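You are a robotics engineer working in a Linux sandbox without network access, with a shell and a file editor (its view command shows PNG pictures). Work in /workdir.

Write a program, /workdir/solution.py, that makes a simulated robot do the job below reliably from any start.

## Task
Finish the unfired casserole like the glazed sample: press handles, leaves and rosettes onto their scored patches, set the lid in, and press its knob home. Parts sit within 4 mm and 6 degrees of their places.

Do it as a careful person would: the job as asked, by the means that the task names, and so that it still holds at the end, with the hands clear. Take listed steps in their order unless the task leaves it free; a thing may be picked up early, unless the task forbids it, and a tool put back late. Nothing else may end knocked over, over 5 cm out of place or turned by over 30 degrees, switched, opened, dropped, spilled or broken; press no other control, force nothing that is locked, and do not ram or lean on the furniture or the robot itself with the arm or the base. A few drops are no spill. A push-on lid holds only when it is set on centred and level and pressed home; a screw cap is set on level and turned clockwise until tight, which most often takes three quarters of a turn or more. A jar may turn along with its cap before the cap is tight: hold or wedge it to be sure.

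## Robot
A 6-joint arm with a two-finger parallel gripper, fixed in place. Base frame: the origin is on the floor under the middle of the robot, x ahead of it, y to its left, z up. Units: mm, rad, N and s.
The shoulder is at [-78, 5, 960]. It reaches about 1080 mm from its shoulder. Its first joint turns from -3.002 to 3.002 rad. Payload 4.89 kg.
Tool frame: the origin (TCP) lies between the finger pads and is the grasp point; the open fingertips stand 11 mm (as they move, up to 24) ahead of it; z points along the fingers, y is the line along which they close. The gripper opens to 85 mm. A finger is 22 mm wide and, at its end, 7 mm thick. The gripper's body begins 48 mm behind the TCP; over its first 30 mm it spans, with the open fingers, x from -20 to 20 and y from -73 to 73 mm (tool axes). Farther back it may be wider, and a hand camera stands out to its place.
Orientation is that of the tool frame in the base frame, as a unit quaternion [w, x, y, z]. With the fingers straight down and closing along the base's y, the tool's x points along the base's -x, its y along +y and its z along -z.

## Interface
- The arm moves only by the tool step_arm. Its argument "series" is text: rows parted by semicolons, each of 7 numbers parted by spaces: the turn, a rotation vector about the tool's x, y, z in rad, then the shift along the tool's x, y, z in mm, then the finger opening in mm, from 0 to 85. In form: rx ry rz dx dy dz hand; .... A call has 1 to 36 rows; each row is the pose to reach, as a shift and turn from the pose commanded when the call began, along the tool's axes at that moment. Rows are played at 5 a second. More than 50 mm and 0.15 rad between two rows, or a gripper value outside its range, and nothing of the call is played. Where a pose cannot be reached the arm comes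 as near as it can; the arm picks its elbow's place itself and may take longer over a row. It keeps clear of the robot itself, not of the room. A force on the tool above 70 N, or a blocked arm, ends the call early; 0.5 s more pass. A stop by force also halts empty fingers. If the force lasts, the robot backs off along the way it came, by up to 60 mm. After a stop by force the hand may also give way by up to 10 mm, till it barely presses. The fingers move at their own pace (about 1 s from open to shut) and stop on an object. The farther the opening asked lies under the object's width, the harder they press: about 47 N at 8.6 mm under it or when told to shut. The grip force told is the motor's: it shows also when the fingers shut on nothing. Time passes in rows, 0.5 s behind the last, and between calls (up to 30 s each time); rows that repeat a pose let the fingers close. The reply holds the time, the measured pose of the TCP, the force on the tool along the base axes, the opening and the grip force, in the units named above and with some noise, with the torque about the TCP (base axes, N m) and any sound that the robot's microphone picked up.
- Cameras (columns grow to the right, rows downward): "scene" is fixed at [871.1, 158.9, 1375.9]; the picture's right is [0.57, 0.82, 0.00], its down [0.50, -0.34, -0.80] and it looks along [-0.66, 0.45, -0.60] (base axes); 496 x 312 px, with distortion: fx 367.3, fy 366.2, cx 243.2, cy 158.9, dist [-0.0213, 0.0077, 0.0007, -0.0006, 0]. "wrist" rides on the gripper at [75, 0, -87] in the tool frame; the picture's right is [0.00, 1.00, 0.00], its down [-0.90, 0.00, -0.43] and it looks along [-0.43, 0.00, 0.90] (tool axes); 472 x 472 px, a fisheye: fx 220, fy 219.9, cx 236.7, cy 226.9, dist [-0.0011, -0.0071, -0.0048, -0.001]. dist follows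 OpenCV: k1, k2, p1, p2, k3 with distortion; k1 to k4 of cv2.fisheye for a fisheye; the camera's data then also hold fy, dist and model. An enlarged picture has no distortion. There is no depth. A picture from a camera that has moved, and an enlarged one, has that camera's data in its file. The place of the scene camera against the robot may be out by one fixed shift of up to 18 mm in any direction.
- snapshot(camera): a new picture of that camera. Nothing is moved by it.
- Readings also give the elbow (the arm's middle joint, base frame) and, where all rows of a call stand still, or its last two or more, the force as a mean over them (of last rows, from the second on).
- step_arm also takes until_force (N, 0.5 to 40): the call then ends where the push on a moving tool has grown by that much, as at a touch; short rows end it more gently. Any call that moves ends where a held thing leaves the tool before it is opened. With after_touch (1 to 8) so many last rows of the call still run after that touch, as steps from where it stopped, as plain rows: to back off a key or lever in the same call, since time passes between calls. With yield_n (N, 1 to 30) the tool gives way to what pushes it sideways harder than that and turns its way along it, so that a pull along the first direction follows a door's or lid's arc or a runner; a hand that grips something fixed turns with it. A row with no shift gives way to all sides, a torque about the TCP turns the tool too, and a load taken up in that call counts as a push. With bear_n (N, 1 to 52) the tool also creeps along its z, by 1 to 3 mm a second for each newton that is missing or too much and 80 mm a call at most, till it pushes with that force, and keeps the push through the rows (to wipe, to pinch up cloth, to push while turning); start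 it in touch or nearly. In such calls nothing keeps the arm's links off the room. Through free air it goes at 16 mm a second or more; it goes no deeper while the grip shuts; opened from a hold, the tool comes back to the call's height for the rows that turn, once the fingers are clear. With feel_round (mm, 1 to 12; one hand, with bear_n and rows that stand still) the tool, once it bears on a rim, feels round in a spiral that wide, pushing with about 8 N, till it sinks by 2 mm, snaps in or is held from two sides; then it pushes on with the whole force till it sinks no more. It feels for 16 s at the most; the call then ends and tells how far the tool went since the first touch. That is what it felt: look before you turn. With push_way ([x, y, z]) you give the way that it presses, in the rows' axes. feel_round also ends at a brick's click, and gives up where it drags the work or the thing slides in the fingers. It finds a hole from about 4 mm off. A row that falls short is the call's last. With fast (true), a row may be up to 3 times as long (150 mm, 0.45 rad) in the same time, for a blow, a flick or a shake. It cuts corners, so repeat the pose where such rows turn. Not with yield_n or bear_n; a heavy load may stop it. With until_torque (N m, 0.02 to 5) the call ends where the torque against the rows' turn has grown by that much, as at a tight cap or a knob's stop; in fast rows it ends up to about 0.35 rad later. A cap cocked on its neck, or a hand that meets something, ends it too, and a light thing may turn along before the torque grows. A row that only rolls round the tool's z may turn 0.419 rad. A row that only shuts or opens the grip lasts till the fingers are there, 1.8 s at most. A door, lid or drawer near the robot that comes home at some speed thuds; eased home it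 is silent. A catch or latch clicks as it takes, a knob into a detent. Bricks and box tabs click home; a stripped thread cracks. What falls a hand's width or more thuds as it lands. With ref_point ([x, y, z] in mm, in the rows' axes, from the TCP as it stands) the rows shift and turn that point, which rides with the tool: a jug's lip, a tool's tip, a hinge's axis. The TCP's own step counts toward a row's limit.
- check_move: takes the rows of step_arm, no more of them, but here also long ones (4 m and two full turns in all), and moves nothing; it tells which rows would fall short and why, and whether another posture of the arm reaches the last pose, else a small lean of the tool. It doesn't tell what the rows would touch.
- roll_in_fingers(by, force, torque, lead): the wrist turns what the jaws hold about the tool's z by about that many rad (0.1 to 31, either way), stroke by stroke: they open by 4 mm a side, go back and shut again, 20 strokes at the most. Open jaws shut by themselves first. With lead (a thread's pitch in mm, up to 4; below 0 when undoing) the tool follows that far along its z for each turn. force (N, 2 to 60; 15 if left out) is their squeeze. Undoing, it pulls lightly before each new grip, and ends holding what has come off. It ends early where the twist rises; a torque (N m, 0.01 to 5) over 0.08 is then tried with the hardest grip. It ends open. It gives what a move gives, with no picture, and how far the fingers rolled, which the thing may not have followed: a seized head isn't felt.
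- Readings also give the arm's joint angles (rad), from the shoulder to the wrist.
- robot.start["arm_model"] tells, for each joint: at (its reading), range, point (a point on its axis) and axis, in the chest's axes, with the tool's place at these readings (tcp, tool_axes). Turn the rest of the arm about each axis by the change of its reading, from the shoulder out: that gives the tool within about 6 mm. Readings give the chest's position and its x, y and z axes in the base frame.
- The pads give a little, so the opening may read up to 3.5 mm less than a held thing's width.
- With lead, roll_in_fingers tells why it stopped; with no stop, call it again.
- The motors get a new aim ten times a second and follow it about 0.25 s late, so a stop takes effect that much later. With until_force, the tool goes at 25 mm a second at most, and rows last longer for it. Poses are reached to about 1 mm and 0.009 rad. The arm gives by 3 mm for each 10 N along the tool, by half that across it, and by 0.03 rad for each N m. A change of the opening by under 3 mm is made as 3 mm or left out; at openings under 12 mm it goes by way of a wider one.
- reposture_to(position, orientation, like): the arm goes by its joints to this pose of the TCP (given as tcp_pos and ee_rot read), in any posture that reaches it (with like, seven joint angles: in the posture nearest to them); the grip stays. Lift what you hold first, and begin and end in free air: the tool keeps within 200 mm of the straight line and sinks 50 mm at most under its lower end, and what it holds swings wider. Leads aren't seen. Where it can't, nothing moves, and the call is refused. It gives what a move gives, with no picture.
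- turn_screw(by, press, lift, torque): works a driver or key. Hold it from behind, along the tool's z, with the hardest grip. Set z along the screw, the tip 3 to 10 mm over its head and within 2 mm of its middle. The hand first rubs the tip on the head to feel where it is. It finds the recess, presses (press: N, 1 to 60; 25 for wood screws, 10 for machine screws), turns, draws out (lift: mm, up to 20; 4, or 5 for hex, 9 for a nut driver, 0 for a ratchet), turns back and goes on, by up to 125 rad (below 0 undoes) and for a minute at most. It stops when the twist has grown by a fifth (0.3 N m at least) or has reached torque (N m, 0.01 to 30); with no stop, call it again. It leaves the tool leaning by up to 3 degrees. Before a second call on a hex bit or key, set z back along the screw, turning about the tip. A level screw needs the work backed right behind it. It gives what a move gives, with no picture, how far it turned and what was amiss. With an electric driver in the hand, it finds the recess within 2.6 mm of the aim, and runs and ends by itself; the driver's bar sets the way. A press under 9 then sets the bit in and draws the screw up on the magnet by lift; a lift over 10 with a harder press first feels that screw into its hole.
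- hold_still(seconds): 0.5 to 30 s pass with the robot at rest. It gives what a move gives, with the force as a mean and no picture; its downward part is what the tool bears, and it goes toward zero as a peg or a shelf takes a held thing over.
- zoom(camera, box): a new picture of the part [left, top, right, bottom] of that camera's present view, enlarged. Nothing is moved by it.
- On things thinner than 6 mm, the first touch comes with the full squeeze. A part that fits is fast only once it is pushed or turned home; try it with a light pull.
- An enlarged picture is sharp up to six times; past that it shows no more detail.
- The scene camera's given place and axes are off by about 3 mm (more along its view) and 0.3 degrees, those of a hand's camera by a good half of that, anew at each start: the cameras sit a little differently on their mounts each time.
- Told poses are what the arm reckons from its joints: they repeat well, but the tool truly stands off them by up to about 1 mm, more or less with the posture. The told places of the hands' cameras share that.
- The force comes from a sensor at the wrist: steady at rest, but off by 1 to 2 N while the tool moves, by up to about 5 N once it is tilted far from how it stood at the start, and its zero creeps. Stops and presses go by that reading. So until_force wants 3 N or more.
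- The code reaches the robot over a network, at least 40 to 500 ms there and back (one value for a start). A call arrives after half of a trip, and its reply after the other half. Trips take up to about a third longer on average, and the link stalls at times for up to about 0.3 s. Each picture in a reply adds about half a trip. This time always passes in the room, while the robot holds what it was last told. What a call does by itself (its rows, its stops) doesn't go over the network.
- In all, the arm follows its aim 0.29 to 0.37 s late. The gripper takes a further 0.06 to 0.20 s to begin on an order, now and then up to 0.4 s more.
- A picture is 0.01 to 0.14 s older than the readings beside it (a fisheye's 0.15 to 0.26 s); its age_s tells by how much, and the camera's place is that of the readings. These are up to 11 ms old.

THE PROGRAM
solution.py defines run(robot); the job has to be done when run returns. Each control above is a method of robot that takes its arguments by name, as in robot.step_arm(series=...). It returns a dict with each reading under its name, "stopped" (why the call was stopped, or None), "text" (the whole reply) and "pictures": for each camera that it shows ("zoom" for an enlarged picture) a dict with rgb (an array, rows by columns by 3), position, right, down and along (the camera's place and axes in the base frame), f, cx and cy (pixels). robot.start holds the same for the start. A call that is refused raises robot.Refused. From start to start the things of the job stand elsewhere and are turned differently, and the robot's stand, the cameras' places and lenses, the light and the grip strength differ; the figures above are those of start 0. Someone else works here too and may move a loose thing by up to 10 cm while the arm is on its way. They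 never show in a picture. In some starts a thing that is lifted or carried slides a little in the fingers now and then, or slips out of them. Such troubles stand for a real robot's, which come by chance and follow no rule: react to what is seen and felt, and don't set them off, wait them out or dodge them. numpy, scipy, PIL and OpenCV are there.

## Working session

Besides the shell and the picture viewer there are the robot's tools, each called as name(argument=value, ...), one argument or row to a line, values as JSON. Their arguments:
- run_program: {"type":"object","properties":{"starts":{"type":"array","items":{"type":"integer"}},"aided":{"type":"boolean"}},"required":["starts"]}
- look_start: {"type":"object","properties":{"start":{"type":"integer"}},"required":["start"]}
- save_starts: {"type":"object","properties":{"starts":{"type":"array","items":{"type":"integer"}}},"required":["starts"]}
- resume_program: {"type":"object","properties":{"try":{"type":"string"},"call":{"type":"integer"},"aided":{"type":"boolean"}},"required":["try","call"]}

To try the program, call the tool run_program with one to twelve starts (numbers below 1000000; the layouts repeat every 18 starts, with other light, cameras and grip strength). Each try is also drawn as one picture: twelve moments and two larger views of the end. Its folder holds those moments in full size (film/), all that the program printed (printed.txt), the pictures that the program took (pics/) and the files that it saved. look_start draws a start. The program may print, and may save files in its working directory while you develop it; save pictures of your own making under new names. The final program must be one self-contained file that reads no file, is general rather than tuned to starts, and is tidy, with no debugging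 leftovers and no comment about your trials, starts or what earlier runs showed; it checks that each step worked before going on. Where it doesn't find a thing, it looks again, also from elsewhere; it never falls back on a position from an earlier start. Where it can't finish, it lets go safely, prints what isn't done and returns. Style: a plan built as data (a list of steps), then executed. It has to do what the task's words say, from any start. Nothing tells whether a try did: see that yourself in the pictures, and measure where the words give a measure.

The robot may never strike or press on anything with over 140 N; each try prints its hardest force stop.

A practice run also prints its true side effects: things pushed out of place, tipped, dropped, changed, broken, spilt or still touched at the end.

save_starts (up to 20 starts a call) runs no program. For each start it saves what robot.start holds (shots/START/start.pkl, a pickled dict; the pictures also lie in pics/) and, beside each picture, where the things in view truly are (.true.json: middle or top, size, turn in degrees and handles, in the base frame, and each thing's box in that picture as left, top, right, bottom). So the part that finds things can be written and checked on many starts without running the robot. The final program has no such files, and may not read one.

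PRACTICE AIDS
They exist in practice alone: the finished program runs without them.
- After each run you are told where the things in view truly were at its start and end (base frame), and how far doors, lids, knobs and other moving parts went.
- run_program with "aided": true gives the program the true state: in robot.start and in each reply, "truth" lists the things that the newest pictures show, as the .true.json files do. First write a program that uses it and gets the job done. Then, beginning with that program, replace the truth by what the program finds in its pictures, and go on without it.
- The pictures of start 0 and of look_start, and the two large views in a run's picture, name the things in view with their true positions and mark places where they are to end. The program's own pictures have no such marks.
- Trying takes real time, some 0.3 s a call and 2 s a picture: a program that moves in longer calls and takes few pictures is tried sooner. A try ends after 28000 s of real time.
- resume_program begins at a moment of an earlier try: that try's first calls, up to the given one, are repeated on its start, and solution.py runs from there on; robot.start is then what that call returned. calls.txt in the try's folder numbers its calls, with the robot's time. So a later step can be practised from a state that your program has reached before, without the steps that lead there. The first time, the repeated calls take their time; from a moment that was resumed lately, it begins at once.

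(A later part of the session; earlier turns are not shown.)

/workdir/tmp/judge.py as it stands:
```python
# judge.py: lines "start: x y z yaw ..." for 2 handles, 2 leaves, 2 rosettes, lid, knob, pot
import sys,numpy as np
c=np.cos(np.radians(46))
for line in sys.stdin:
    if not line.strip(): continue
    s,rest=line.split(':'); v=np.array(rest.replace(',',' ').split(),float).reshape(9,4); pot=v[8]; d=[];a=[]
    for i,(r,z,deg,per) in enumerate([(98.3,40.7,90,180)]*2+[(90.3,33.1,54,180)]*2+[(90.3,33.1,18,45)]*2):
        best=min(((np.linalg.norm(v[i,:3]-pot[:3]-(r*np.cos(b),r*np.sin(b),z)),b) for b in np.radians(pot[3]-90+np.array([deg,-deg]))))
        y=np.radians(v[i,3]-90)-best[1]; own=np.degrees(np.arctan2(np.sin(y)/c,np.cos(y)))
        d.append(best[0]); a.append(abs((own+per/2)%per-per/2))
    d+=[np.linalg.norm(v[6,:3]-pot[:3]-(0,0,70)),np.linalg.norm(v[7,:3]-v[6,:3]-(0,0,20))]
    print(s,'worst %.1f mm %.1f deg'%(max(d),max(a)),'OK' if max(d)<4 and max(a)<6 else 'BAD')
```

run_program(
  starts=[7010,7011,7012,7013,7014,7015,7016,7017,7018,7019],
)

```text
start 7010: the program ran to its end; ended at 543 s after 276 calls; force stops 0; side effects: none; picture: runs/143_start7010/film.png
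truly, at the start (base frame, mm): loop handle middle [489.0, 575.0, 780.0], turned 44.0 degrees; loop handle middle [545.0, 518.0, 780.0], turned 44.0 degrees; clay leaf middle [432.0, 519.0, 769.0], turned -46.0 degrees; clay leaf middle [488.0, 462.0, 769.0], turned -46.0 degrees; clay rosette middle [375.0, 463.0, 769.0], turned -46.0 degrees; clay rosette middle [431.0, 406.0, 769.0], turned -46.0 degrees; knobless lid middle [152.0, 845.0, 757.0], turned -50.0 degrees; clay knob middle [105.0, 686.0, 754.0], turned -137.0 degrees; unfired casserole middle [315.0, 675.0, 803.0], turned -45.0 degrees; slate slab middle [460.0, 491.0, 752.0], turned -46.0 degrees
truly, at the end (base frame, mm): loop handle middle [243.0, 744.0, 844.0], turned 45.0 degrees; loop handle middle [381.0, 606.0, 843.0], turned 45.0 degrees; clay leaf middle [222.0, 687.0, 836.0], turned -99.0 degrees; clay leaf middle [327.0, 586.0, 836.0], turned -171.0 degrees; clay rosette middle [231.0, 633.0, 836.0], turned 27.0 degrees; clay rosette middle [271.0, 593.0, 835.0], turned 63.0 degrees; knobless lid middle [312.0, 675.0, 873.0], turned -65.0 degrees; clay knob middle [312.0, 675.0, 893.0], turned -151.0 degrees; unfired casserole middle [312.0, 675.0, 803.0], turned -45.0 degrees; slate slab middle [460.0, 491.0, 752.0], turned -46.0 degrees; glazed sample middle [456.0, 986.0, 929.0], turned -45.0 degrees
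truly, parts that move: brown carton left wall turns from 90 (shut) to 0 (open) degrees: 2 at the start, 2 to 2 on the way, 2 at the end
The casserole is finished.

start 7011: the program ran to its end; ended at 625 s after 327 calls; force stops 0; side effects: none; picture: runs/143_start7011/film.png
truly, at the start (base frame, mm): loop handle middle [539.0, 480.0, 780.0], turned 43.0 degrees; loop handle middle [593.0, 422.0, 780.0], turned 43.0 degrees; clay leaf middle [480.0, 425.0, 769.0], turned -47.0 degrees; clay leaf middle [535.0, 367.0, 769.0], turned -47.0 degrees; clay rosette middle [422.0, 371.0, 769.0], turned -47.0 degrees; clay rosette middle [477.0, 312.0, 769.0], turned -47.0 degrees; knobless lid middle [190.0, 760.0, 757.0], turned -137.0 degrees; clay knob middle [285.0, 453.0, 754.0], turned 65.0 degrees; unfired casserole middle [385.0, 605.0, 803.0], turned -45.0 degrees; slate slab middle [508.0, 396.0, 752.0], turned -47.0 degrees
truly, at the end (base frame, mm): loop handle middle [452.0, 535.0, 844.0], turned 45.0 degrees; loop handle middle [314.0, 675.0, 843.0], turned 45.0 degrees; clay leaf middle [397.0, 515.0, 836.0], turned -171.0 degrees; clay leaf middle [294.0, 618.0, 836.0], turned 81.0 degrees; clay rosette middle [302.0, 563.0, 835.0], turned 27.0 degrees; clay rosette middle [342.0, 524.0, 836.0], turned -117.0 degrees; knobless lid middle [382.0, 605.0, 873.0], turned -153.0 degrees; clay knob middle [382.0, 605.0, 893.0], turned 81.0 degrees; unfired casserole middle [383.0, 605.0, 803.0], turned -45.0 degrees; slate slab middle [508.0, 396.0, 752.0], turned -47.0 degrees; glazed sample middle [527.0, 916.0, 929.0], turned -45.0 degrees
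truly, parts that move: brown carton left top flap turns from 90 (shut) to 0 (open) degrees: 0 at the start, 0 to 0 on the way, 0 at the end; brown carton left wall turns from 90 (shut) to 0 (open) degrees: 2 at the start, 2 to 2 on the way, 2 at the end; brown carton left bottom flap turns from 90 (shut) to 0 (open) degrees: 0 at the start, 0 to 0 on the way, 0 at the end; brown carton front bottom flap turns from 90 (shut) to 0 (open) degrees: 0 at the start, 0 to 0 on the way, 0 at the end
The casserole is finished.

start 7012: the program ran to its end; ended at 540 s after 279 calls; force stops 0; side effects: none; picture: runs/143_start7012/film.png
truly, at the start (base frame, mm): loop handle middle [555.0, 568.0, 780.0], turned 41.0 degrees; loop handle middle [607.0, 508.0, 780.0], turned 41.0 degrees; clay leaf middle [494.0, 516.0, 769.0], turned -49.0 degrees; clay leaf middle [546.0, 455.0, 769.0], turned -49.0 degrees; clay rosette middle [434.0, 464.0, 769.0], turned -49.0 degrees; clay rosette middle [486.0, 403.0, 769.0], turned -49.0 degrees; knobless lid middle [301.0, 934.0, 757.0], turned 103.0 degrees; clay knob middle [143.0, 748.0, 754.0], turned -154.0 degrees; unfired casserole middle [385.0, 675.0, 803.0], turned -45.0 degrees; slate slab middle [520.0, 486.0, 752.0], turned -49.0 degrees
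truly, at the end (base frame, mm): loop handle middle [452.0, 605.0, 843.0], turned 45.0 degrees; loop handle middle [315.0, 745.0, 843.0], turned 45.0 degrees; clay leaf middle [294.0, 688.0, 835.0], turned -99.0 degrees; clay leaf middle [397.0, 587.0, 836.0], turned -171.0 degrees; clay rosette middle [342.0, 594.0, 835.0], turned 63.0 degrees; clay rosette middle [303.0, 634.0, 835.0], turned 28.0 degrees; knobless lid middle [384.0, 675.0, 872.0], turned 88.0 degrees; clay knob middle [384.0, 675.0, 892.0], turned -168.0 degrees; unfired casserole middle [383.0, 675.0, 802.0], turned -45.0 degrees; slate slab middle [520.0, 486.0, 752.0], turned -49.0 degrees; glazed sample middle [527.0, 986.0, 929.0], turned -45.0 degrees
truly, parts that move: brown carton left top flap turns from 90 (shut) to 0 (open) degrees: 0 at the start, 0 to 0 on the way, 0 at the end; brown carton left wall turns from 90 (shut) to 0 (open) degrees: 2 at the start, 2 to 2 on the way, 2 at the end; brown carton front top flap turns from 90 (shut) to 0 (open) degrees: 0 at the start, 0 to 0 on the way, 0 at the end; brown carton left bottom flap turns from 90 (shut) to 0 (open) degrees: 0 at the start, 0 to 0 on the way, 0 at the end
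The casserole is finished.

start 7013: the program ran to its end; ended at 570 s after 295 calls; force stops 0; side effects: none; picture: runs/143_start7013/film.png
truly, at the start (base frame, mm): loop handle middle [449.0, 622.0, 780.0], turned 45.0 degrees; loop handle middle [507.0, 566.0, 780.0], turned 45.0 degrees; clay leaf middle [393.0, 565.0, 769.0], turned -45.0 degrees; clay leaf middle [450.0, 509.0, 769.0], turned -45.0 degrees; clay rosette middle [337.0, 508.0, 769.0], turned -45.0 degrees; clay rosette middle [394.0, 452.0, 769.0], turned -45.0 degrees; knobless lid middle [66.0, 824.0, 757.0], turned -137.0 degrees; clay knob middle [231.0, 955.0, 754.0], turned -113.0 degrees; red tape gun middle [598.0, 377.0, 769.0], turned 55.0 degrees; slate slab middle [422.0, 537.0, 752.0], turned -45.0 degrees; brown carton left bottom flap middle [684.0, 140.0, 748.0], turned to 0.0 degrees (shut 90.0, open 0.0); brown carton left wall middle [739.0, 195.0, 748.0], turned to 2.0 degrees (shut 90.0, open 0.0); brown carton front bottom flap middle [699.0, 119.0, 742.0], turned to 0.0 degrees (shut 90.0, open 0.0)
truly, at the end (base frame, mm): loop handle middle [345.0, 642.0, 844.0], turned 45.0 degrees; loop handle middle [208.0, 780.0, 844.0], turned 44.0 degrees; clay leaf middle [187.0, 723.0, 836.0], turned -99.0 degrees; clay leaf middle [291.0, 622.0, 836.0], turned -171.0 degrees; clay rosette middle [196.0, 669.0, 835.0], turned 28.0 degrees; clay rosette middle [236.0, 629.0, 835.0], turned 63.0 degrees; knobless lid middle [278.0, 711.0, 873.0], turned -151.0 degrees; clay knob middle [278.0, 711.0, 893.0], turned -127.0 degrees; unfired casserole middle [277.0, 711.0, 803.0], turned -45.0 degrees; slate slab middle [422.0, 537.0, 752.0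], turned -45.0 degrees; glazed sample middle [421.0, 1022.0, 929.0], turned -45.0 degrees
truly, parts that move: brown carton left bottom flap turns from 90 (shut) to 0 (open) degrees: 0 at the start, 0 to 0 on the way, 0 at the end; brown carton left wall turns from 90 (shut) to 0 (open) degrees: 2 at the start, 2 to 2 on the way, 2 at the end; brown carton front bottom flap turns from 90 (shut) to 0 (open) degrees: 0 at the start, 0 to 0 on the way, 0 at the end; brown carton left top flap turns from 90 (shut) to 0 (open) degrees: 0 at the start, 0 to 0 on the way, 0 at the end
The casserole is finished.

start 7014: the program ran to its end; ended at 588 s after 321 calls; force stops 0; side effects: none; picture: runs/143_start7014/film.png
truly, at the start (base frame, mm): loop handle middle [497.0, 464.0, 780.0], turned 44.0 degrees; loop handle middle [552.0, 407.0, 780.0], turned 44.0 degrees; clay leaf middle [439.0, 409.0, 769.0], turned -46.0 degrees; clay leaf middle [495.0, 351.0, 769.0], turned -46.0 degrees; clay rosette middle [382.0, 353.0, 769.0], turned -46.0 degrees; clay rosette middle [437.0, 296.0, 769.0], turned -46.0 degrees; knobless lid middle [277.0, 818.0, 757.0], turned 151.0 degrees; clay knob middle [201.0, 676.0, 754.0], turned -179.0 degrees; white witness cone middle [-3.0, 733.0, 774.0], turned -45.0 degrees; pink witness cone middle [23.0, 758.0, 774.0], turned -45.0 degrees; dark cone rack middle [21.0, 757.0, 748.0], turned 45.0 degrees; yellow witness cone middle [48.0, 784.0, 774.0], turned -45.0 degrees
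truly, at the end (base frame, mm): loop handle middle [279.0, 637.0, 844.0], turned 45.0 degrees; loop handle middle [417.0, 499.0, 844.0], turned 45.0 degrees; clay leaf middle [259.0, 582.0, 836.0], turned -99.0 degrees; clay leaf middle [362.0, 478.0, 836.0], turned 9.0 degrees; clay rosette middle [307.0, 487.0, 835.0], turned 63.0 degrees; clay rosette middle [268.0, 526.0, 835.0], turned 27.0 degrees; knobless lid middle [350.0, 568.0, 873.0], turned 135.0 degrees; clay knob middle [350.0, 568.0, 893.0], turned 167.0 degrees; unfired casserole middle [348.0, 568.0, 803.0], turned -45.0 degrees; slate slab middle [467.0, 380.0, 752.0], turned -46.0 degrees; glazed sample middle [491.0, 880.0, 929.0], turned -45.0 degrees
truly, parts that move: brown carton left top flap turns from 90 (shut) to 0 (open) degrees: 0 at the start, 0 to 0 on the way, 0 at the end; brown carton left wall turns from 90 (shut) to 0 (open) degrees: 2 at the start, 2 to 2 on the way, 2 at the end; brown carton left bottom flap turns from 90 (shut) to 0 (open) degrees: 0 at the start, 0 to 0 on the way, 0 at the end
press on the second leaf: it slipped out of the fingers
The casserole is finished.

start 7015: the program ran to its end; ended at 634 s after 323 calls; force stops 0; side effects: none; picture: runs/143_start7015/film.png
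truly, at the start (base frame, mm): loop handle middle [444.0, 605.0, 780.0], turned 45.0 degrees; loop handle middle [500.0, 548.0, 780.0], turned 45.0 degrees; clay leaf middle [387.0, 548.0, 769.0], turned -45.0 degrees; clay leaf middle [444.0, 491.0, 769.0], turned -45.0 degrees; clay rosette middle [331.0, 491.0, 769.0], turned -45.0 degrees; clay rosette middle [387.0, 435.0, 769.0], turned -45.0 degrees; knobless lid middle [164.0, 916.0, 757.0], turned 65.0 degrees; clay knob middle [57.0, 639.0, 754.0], turned -125.0 degrees; slate slab middle [416.0, 520.0, 752.0], turned -45.0 degrees; red tape gun middle [562.0, 342.0, 769.0], turned 55.0 degrees; unfired casserole middle [244.0, 675.0, 803.0], turned -45.0 degrees
truly, at the end (base frame, mm): loop handle middle [310.0, 605.0, 843.0], turned 45.0 degrees; loop handle middle [172.0, 743.0, 844.0], turned 45.0 degrees; clay leaf middle [151.0, 687.0, 836.0], turned -99.0 degrees; clay leaf middle [254.0, 585.0, 837.0], turned -171.0 degrees; clay rosette middle [159.0, 632.0, 836.0], turned 27.0 degrees; clay rosette middle [199.0, 593.0, 836.0], turned 63.0 degrees; knobless lid middle [240.0, 674.0, 873.0], turned 50.0 degrees; clay knob middle [240.0, 674.0, 893.0], turned -140.0 degrees; unfired casserole middle [240.0, 674.0, 803.0], turned -45.0 degrees; slate slab middle [416.0, 520.0, 752.0], turned -45.0 degrees; glazed sample middle [385.0, 986.0, 929.0], turned -45.0 degrees
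truly, parts that move: brown carton left top flap turns from 90 (shut) to 0 (open) degrees: 0 at the start, 0 to 0 on the way, 0 at the end; brown carton left wall turns from 90 (shut) to 0 (open) degrees: 2 at the start, 2 to 2 on the way, 2 at the end; brown carton left bottom flap turns from 90 (shut) to 0 (open) degrees: 0 at the start, 0 to 0 on the way, 0 at the end; brown carton front top flap turns from 90 (shut) to 0 (open) degrees: 0 at the start, 0 to 0 on the way, 0 at the end; brown carton front bottom flap turns from 90 (shut) to 0 (open) degrees: 0 at the start, 0 to 0 on the way, 0 at the end
The casserole is finished.

start 7016: the program ran to its end; ended at 625 s after 303 calls; force stops 0; side effects: none; picture: runs/143_start7016/film.png
truly, at the start (base frame, mm): loop handle middle [507.0, 522.0, 780.0], turned 43.0 degrees; loop handle middle [561.0, 464.0, 780.0], turned 43.0 degrees; clay leaf middle [448.0, 467.0, 769.0], turned -47.0 degrees; clay leaf middle [503.0, 409.0, 769.0], turned -47.0 degrees; clay rosette middle [390.0, 412.0, 769.0], turned -47.0 degrees; clay rosette middle [445.0, 354.0, 769.0], turned -47.0 degrees; knobless lid middle [233.0, 861.0, 757.0], turned -110.0 degrees; clay knob middle [56.0, 659.0, 754.0], turned -39.0 degrees; white witness cone middle [-38.0, 768.0, 774.0], turned -45.0 degrees; pink witness cone middle [-13.0, 794.0, 774.0], turned -45.0 degrees; unfired casserole middle [315.0, 605.0, 803.0], turned -45.0 degrees; yellow witness cone middle [13.0, 819.0, 774.0], turned -45.0 degrees; dark cone rack middle [-14.0, 792.0, 748.0], turned 45.0 degrees; three-point stilt middle [-114.0, 840.0, 746.0], turned -45.0 degrees; little red lid middle [-39.0, 894.0, 753.0], turned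 -45.0 degrees
truly, at the end (base frame, mm): loop handle middle [383.0, 534.0, 843.0], turned 45.0 degrees; loop handle middle [244.0, 673.0, 843.0], turned 45.0 degrees; clay leaf middle [224.0, 615.0, 836.0], turned -99.0 degrees; clay leaf middle [327.0, 515.0, 837.0], turned 9.0 degrees; clay rosette middle [232.0, 562.0, 835.0], turned 27.0 degrees; clay rosette middle [273.0, 523.0, 836.0], turned 63.0 degrees; knobless lid middle [313.0, 604.0, 873.0], turned -121.0 degrees; clay knob middle [313.0, 604.0, 893.0], turned -50.0 degrees; unfired casserole middle [313.0, 604.0, 803.0], turned -45.0 degrees; slate slab middle [476.0, 438.0, 752.0], turned -47.0 degrees; glazed sample middle [456.0, 916.0, 929.0], turned -45.0 degrees
truly, parts that move: brown carton left top flap turns from 90 (shut) to 0 (open) degrees: 0 at the start, 0 to 0 on the way, 0 at the end; brown carton left wall turns from 90 (shut) to 0 (open) degrees: 2 at the start, 2 to 2 on the way, 2 at the end; brown carton left bottom flap turns from 90 (shut) to 0 (open) degrees: 0 at the start, 0 to 0 on the way, 0 at the end; brown carton front top flap turns from 90 (shut) to 0 (open) degrees: 0 at the start, 0 to 0 on the way, 0 at the end
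press on the second handle: the handle is not where it was
The casserole is finished.

start 7017: the program ran to its end; ended at 506 s after 272 calls; force stops 0; side effects: none; picture: runs/143_start7017/film.png
truly, at the start (base frame, mm): loop handle middle [558.0, 583.0, 780.0], turned 46.0 degrees; loop handle middle [615.0, 527.0, 780.0], turned 46.0 degrees; clay leaf middle [502.0, 525.0, 769.0], turned -44.0 degrees; clay leaf middle [559.0, 470.0, 769.0], turned -44.0 degrees; clay rosette middle [446.0, 468.0, 769.0], turned -44.0 degrees; clay rosette middle [504.0, 412.0, 769.0], turned -44.0 degrees; knobless lid middle [162.0, 774.0, 757.0], turned 59.0 degrees; clay knob middle [311.0, 534.0, 754.0], turned -57.0 degrees; unfired casserole middle [385.0, 675.0, 803.0], turned -45.0 degrees
truly, at the end (base frame, mm): loop handle middle [453.0, 606.0, 844.0], turned 45.0 degrees; loop handle middle [315.0, 744.0, 844.0], turned 45.0 degrees; clay leaf middle [399.0, 586.0, 836.0], turned -171.0 degrees; clay leaf middle [294.0, 687.0, 836.0], turned 81.0 degrees; clay rosette middle [343.0, 594.0, 835.0], turned 62.0 degrees; clay rosette middle [304.0, 633.0, 836.0], turned 27.0 degrees; knobless lid middle [383.0, 675.0, 873.0], turned 43.0 degrees; clay knob middle [383.0, 675.0, 893.0], turned -42.0 degrees; unfired casserole middle [384.0, 675.0, 803.0], turned -45.0 degrees; slate slab middle [531.0, 497.0, 752.0], turned -44.0 degrees; glazed sample middle [527.0, 986.0, 929.0], turned -45.0 degrees
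truly, parts that move: brown carton left top flap turns from 90 (shut) to 0 (open) degrees: 0 at the start, 0 to 0 on the way, 0 at the end; brown carton left wall turns from 90 (shut) to 0 (open) degrees: 2 at the start, 2 to 2 on the way, 2 at the end
The casserole is finished.

start 7018: the program ran to its end; ended at 519 s after 275 calls; force stops 0; side effects: none; picture: runs/143_start7018/film.png
truly, at the start (base frame, mm): loop handle middle [410.0, 578.0, 780.0], turned 45.0 degrees; loop handle middle [467.0, 521.0, 780.0], turned 45.0 degrees; clay leaf middle [354.0, 521.0, 769.0], turned -45.0 degrees; clay leaf middle [410.0, 465.0, 769.0], turned -45.0 degrees; clay rosette middle [297.0, 465.0, 769.0], turned -45.0 degrees; clay rosette middle [353.0, 408.0, 769.0], turned -45.0 degrees; knobless lid middle [76.0, 831.0, 757.0], turned -4.0 degrees; clay knob middle [58.0, 649.0, 754.0], turned -123.0 degrees; slate slab middle [382.0, 493.0, 752.0], turned -45.0 degrees; unfired casserole middle [244.0, 675.0, 803.0], turned -45.0 degrees
truly, at the end (base frame, mm): loop handle middle [174.0, 746.0, 844.0], turned 44.0 degrees; loop handle middle [310.0, 605.0, 844.0], turned 44.0 degrees; clay leaf middle [152.0, 688.0, 836.0], turned -99.0 degrees; clay leaf middle [255.0, 586.0, 836.0], turned -172.0 degrees; clay rosette middle [161.0, 635.0, 836.0], turned 28.0 degrees; clay rosette middle [200.0, 595.0, 836.0], turned 63.0 degrees; knobless lid middle [241.0, 675.0, 873.0], turned -20.0 degrees; clay knob middle [241.0, 675.0, 893.0], turned -138.0 degrees; unfired casserole middle [242.0, 675.0, 803.0], turned -45.0 degrees; slate slab middle [382.0, 493.0, 752.0], turned -45.0 degrees; glazed sample middle [385.0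, 986.0, 929.0], turned -45.0 degrees
truly, parts that move: brown carton left top flap turns from 90 (shut) to 0 (open) degrees: 0 at the start, 0 to 0 on the way, 0 at the end; brown carton left wall turns from 90 (shut) to 0 (open) degrees: 2 at the start, 2 to 2 on the way, 2 at the end
The casserole is finished.

start 7019: the program ran to its end; ended at 514 s after 275 calls; force stops 0; side effects: none; picture: runs/143_start7019/film.png
truly, at the start (base frame, mm): loop handle middle [508.0, 531.0, 780.0], turned 48.0 degrees; loop handle middle [567.0, 477.0, 780.0], turned 48.0 degrees; clay leaf middle [454.0, 472.0, 769.0], turned -42.0 degrees; clay leaf middle [513.0, 418.0, 769.0], turned -42.0 degrees; clay rosette middle [400.0, 413.0, 769.0], turned -42.0 degrees; clay rosette middle [459.0, 359.0, 769.0], turned -42.0 degrees; knobless lid middle [253.0, 905.0, 757.0], turned 64.0 degrees; clay knob middle [187.0, 683.0, 754.0], turned -138.0 degrees; red tape gun middle [668.0, 306.0, 769.0], turned 55.0 degrees; brown carton left bottom flap middle [755.0, 69.0, 748.0], turned to 0.0 degrees (shut 90.0, open 0.0); brown carton left wall middle [810.0, 124.0, 748.0], turned to 2.0 degrees (shut 90.0, open 0.0); brown carton front bottom flap middle [770.0, 49.0, 742.0], turned to 0.0 degrees (shut 90.0, open 0.0); slate slab middle [484.0, 445.0, 752.0], turned -42.0 degrees; brown carton middle [827.0, 106.0, 742.0], turned -45.0 degrees; brown carton left top flap middle [864.0, 179.0, 748.0], turned to 0.0 degrees (shut 90.0, open 0.0); brown carton front top flap middle [885.0, 164.0, 742.0], turned to 0.0 degrees (shut 90.0, open 0.0)
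truly, at the end (base frame, mm): loop handle middle [278.0, 710.0, 843.0], turned 45.0 degrees; loop handle middle [417.0, 571.0, 843.0], turned 45.0 degrees; clay leaf middle [362.0, 551.0, 836.0], turned -171.0 degrees; clay leaf middle [258.0, 653.0, 835.0], turned 82.0 degrees; clay rosette middle [307.0, 558.0, 835.0], turned 63.0 degrees; clay rosette middle [267.0, 599.0, 835.0], turned 28.0 degrees; knobless lid middle [348.0, 640.0, 873.0], turned 46.0 degrees; clay knob middle [348.0, 640.0, 893.0], turned -94.0 degrees; unfired casserole middle [348.0, 640.0, 803.0], turned -45.0 degrees; slate slab middle [484.0, 445.0, 752.0], turned -42.0 degrees; glazed sample middle [491.0, 951.0, 929.0], turned -45.0 degrees
truly, parts that move: brown carton left bottom flap turns from 90 (shut) to 0 (open) degrees: 0 at the start, 0 to 0 on the way, 0 at the end; brown carton left wall turns from 90 (shut) to 0 (open) degrees: 2 at the start, 2 to 2 on the way, 2 at the end; brown carton front bottom flap turns from 90 (shut) to 0 (open) degrees: 0 at the start, 0 to 0 on the way, 0 at the end; brown carton left top flap turns from 90 (shut) to 0 (open) degrees: 0 at the start, 0 to 0 on the way, 0 at the end; brown carton front top flap turns from 90 (shut) to 0 (open) degrees: 0 at the start, 0 to 0 on the way, 0 at the end
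The casserole is finished.
```

```bash
cd /workdir && python tmp/judge.py <<'E'
7010: 243 744 844 45 381 606 843 45 222 687 836 -99 327 586 836 -171 231 633 836 27 271 593 835 63 312 675 873 -65 312 675 893 -151 312 675 803 -45
7011: 452 535 844 45 314 675 843 45 397 515 836 -171 294 618 836 81 302 563 835 27 342 524 836 -117 382 605 873 -153 382 605 893 81 383 605 803 -45
7012: 452 605 843 45 315 745 843 45 294 688 835 -99 397 587 836 -171 342 594 835 63 303 634 835 28 384 675 872 88 384 675 892 -168 383 675 802 -45
7013: 345 642 844 45 208 780 844 44 187 723 836 -99 291 622 836 -171 196 669 835 28 236 629 835 63 278 711 873 -151 278 711 893 -127 277 711 803 -45
7014: 279 637 844 45 417 499 844 45 259 582 836 -99 362 478 836 9 307 487 835 63 268 526 835 27 350 568 873 135 350 568 893 167 348 568 803 -45
7015: 310 605 843 45 172 743 844 45 151 687 836 -99 254 585 837 -171 159 632 836 27 199 593 836 63 240 674 873 50 240 674 893 -140 240 674 803 -45
7016: 383 534 843 45 244 673 843 45 224 615 836 -99 327 515 837 9 232 562 835 27 273 523 836 63 313 604 873 -121 313 604 893 -50 313 604 803 -45
7017: 453 606 844 45 315 744 844 45 399 586 836 -171 294 687 836 81 343 594 835 62 304 633 836 27 383 675 873 43 383 675 893 -42 384 675 803 -45
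7018: 174 746 844 44 310 605 844 44 152 688 836 -99 255 586 836 -172 161 635 836 28 200 595 836 63 241 675 873 -20 241 675 893 -138 242 675 803 -45
7019: 278 710 843 45 417 571 843 45 362 551 836 -171 258 653 835 82 307 558 835 63 267 599 835 28 348 640 873 46 348 640 893 -94 348 640 803 -45
E
cmp solution.py tmp/final_143.py && echo same
```

```text
7010 worst 2.3 mm 0.0 deg OK
7011 worst 1.6 mm 0.0 deg OK
7012 worst 1.6 mm 0.7 deg OK
7013 worst 2.3 mm 1.4 deg OK
7014 worst 2.0 mm 0.0 deg OK
7015 worst 1.6 mm 0.0 deg OK
7016 worst 3.1 mm 0.0 deg OK
7017 worst 2.3 mm 0.7 deg OK
7018 worst 2.1 mm 1.4 deg OK
7019 worst 1.9 mm 1.4 deg OK
same
```

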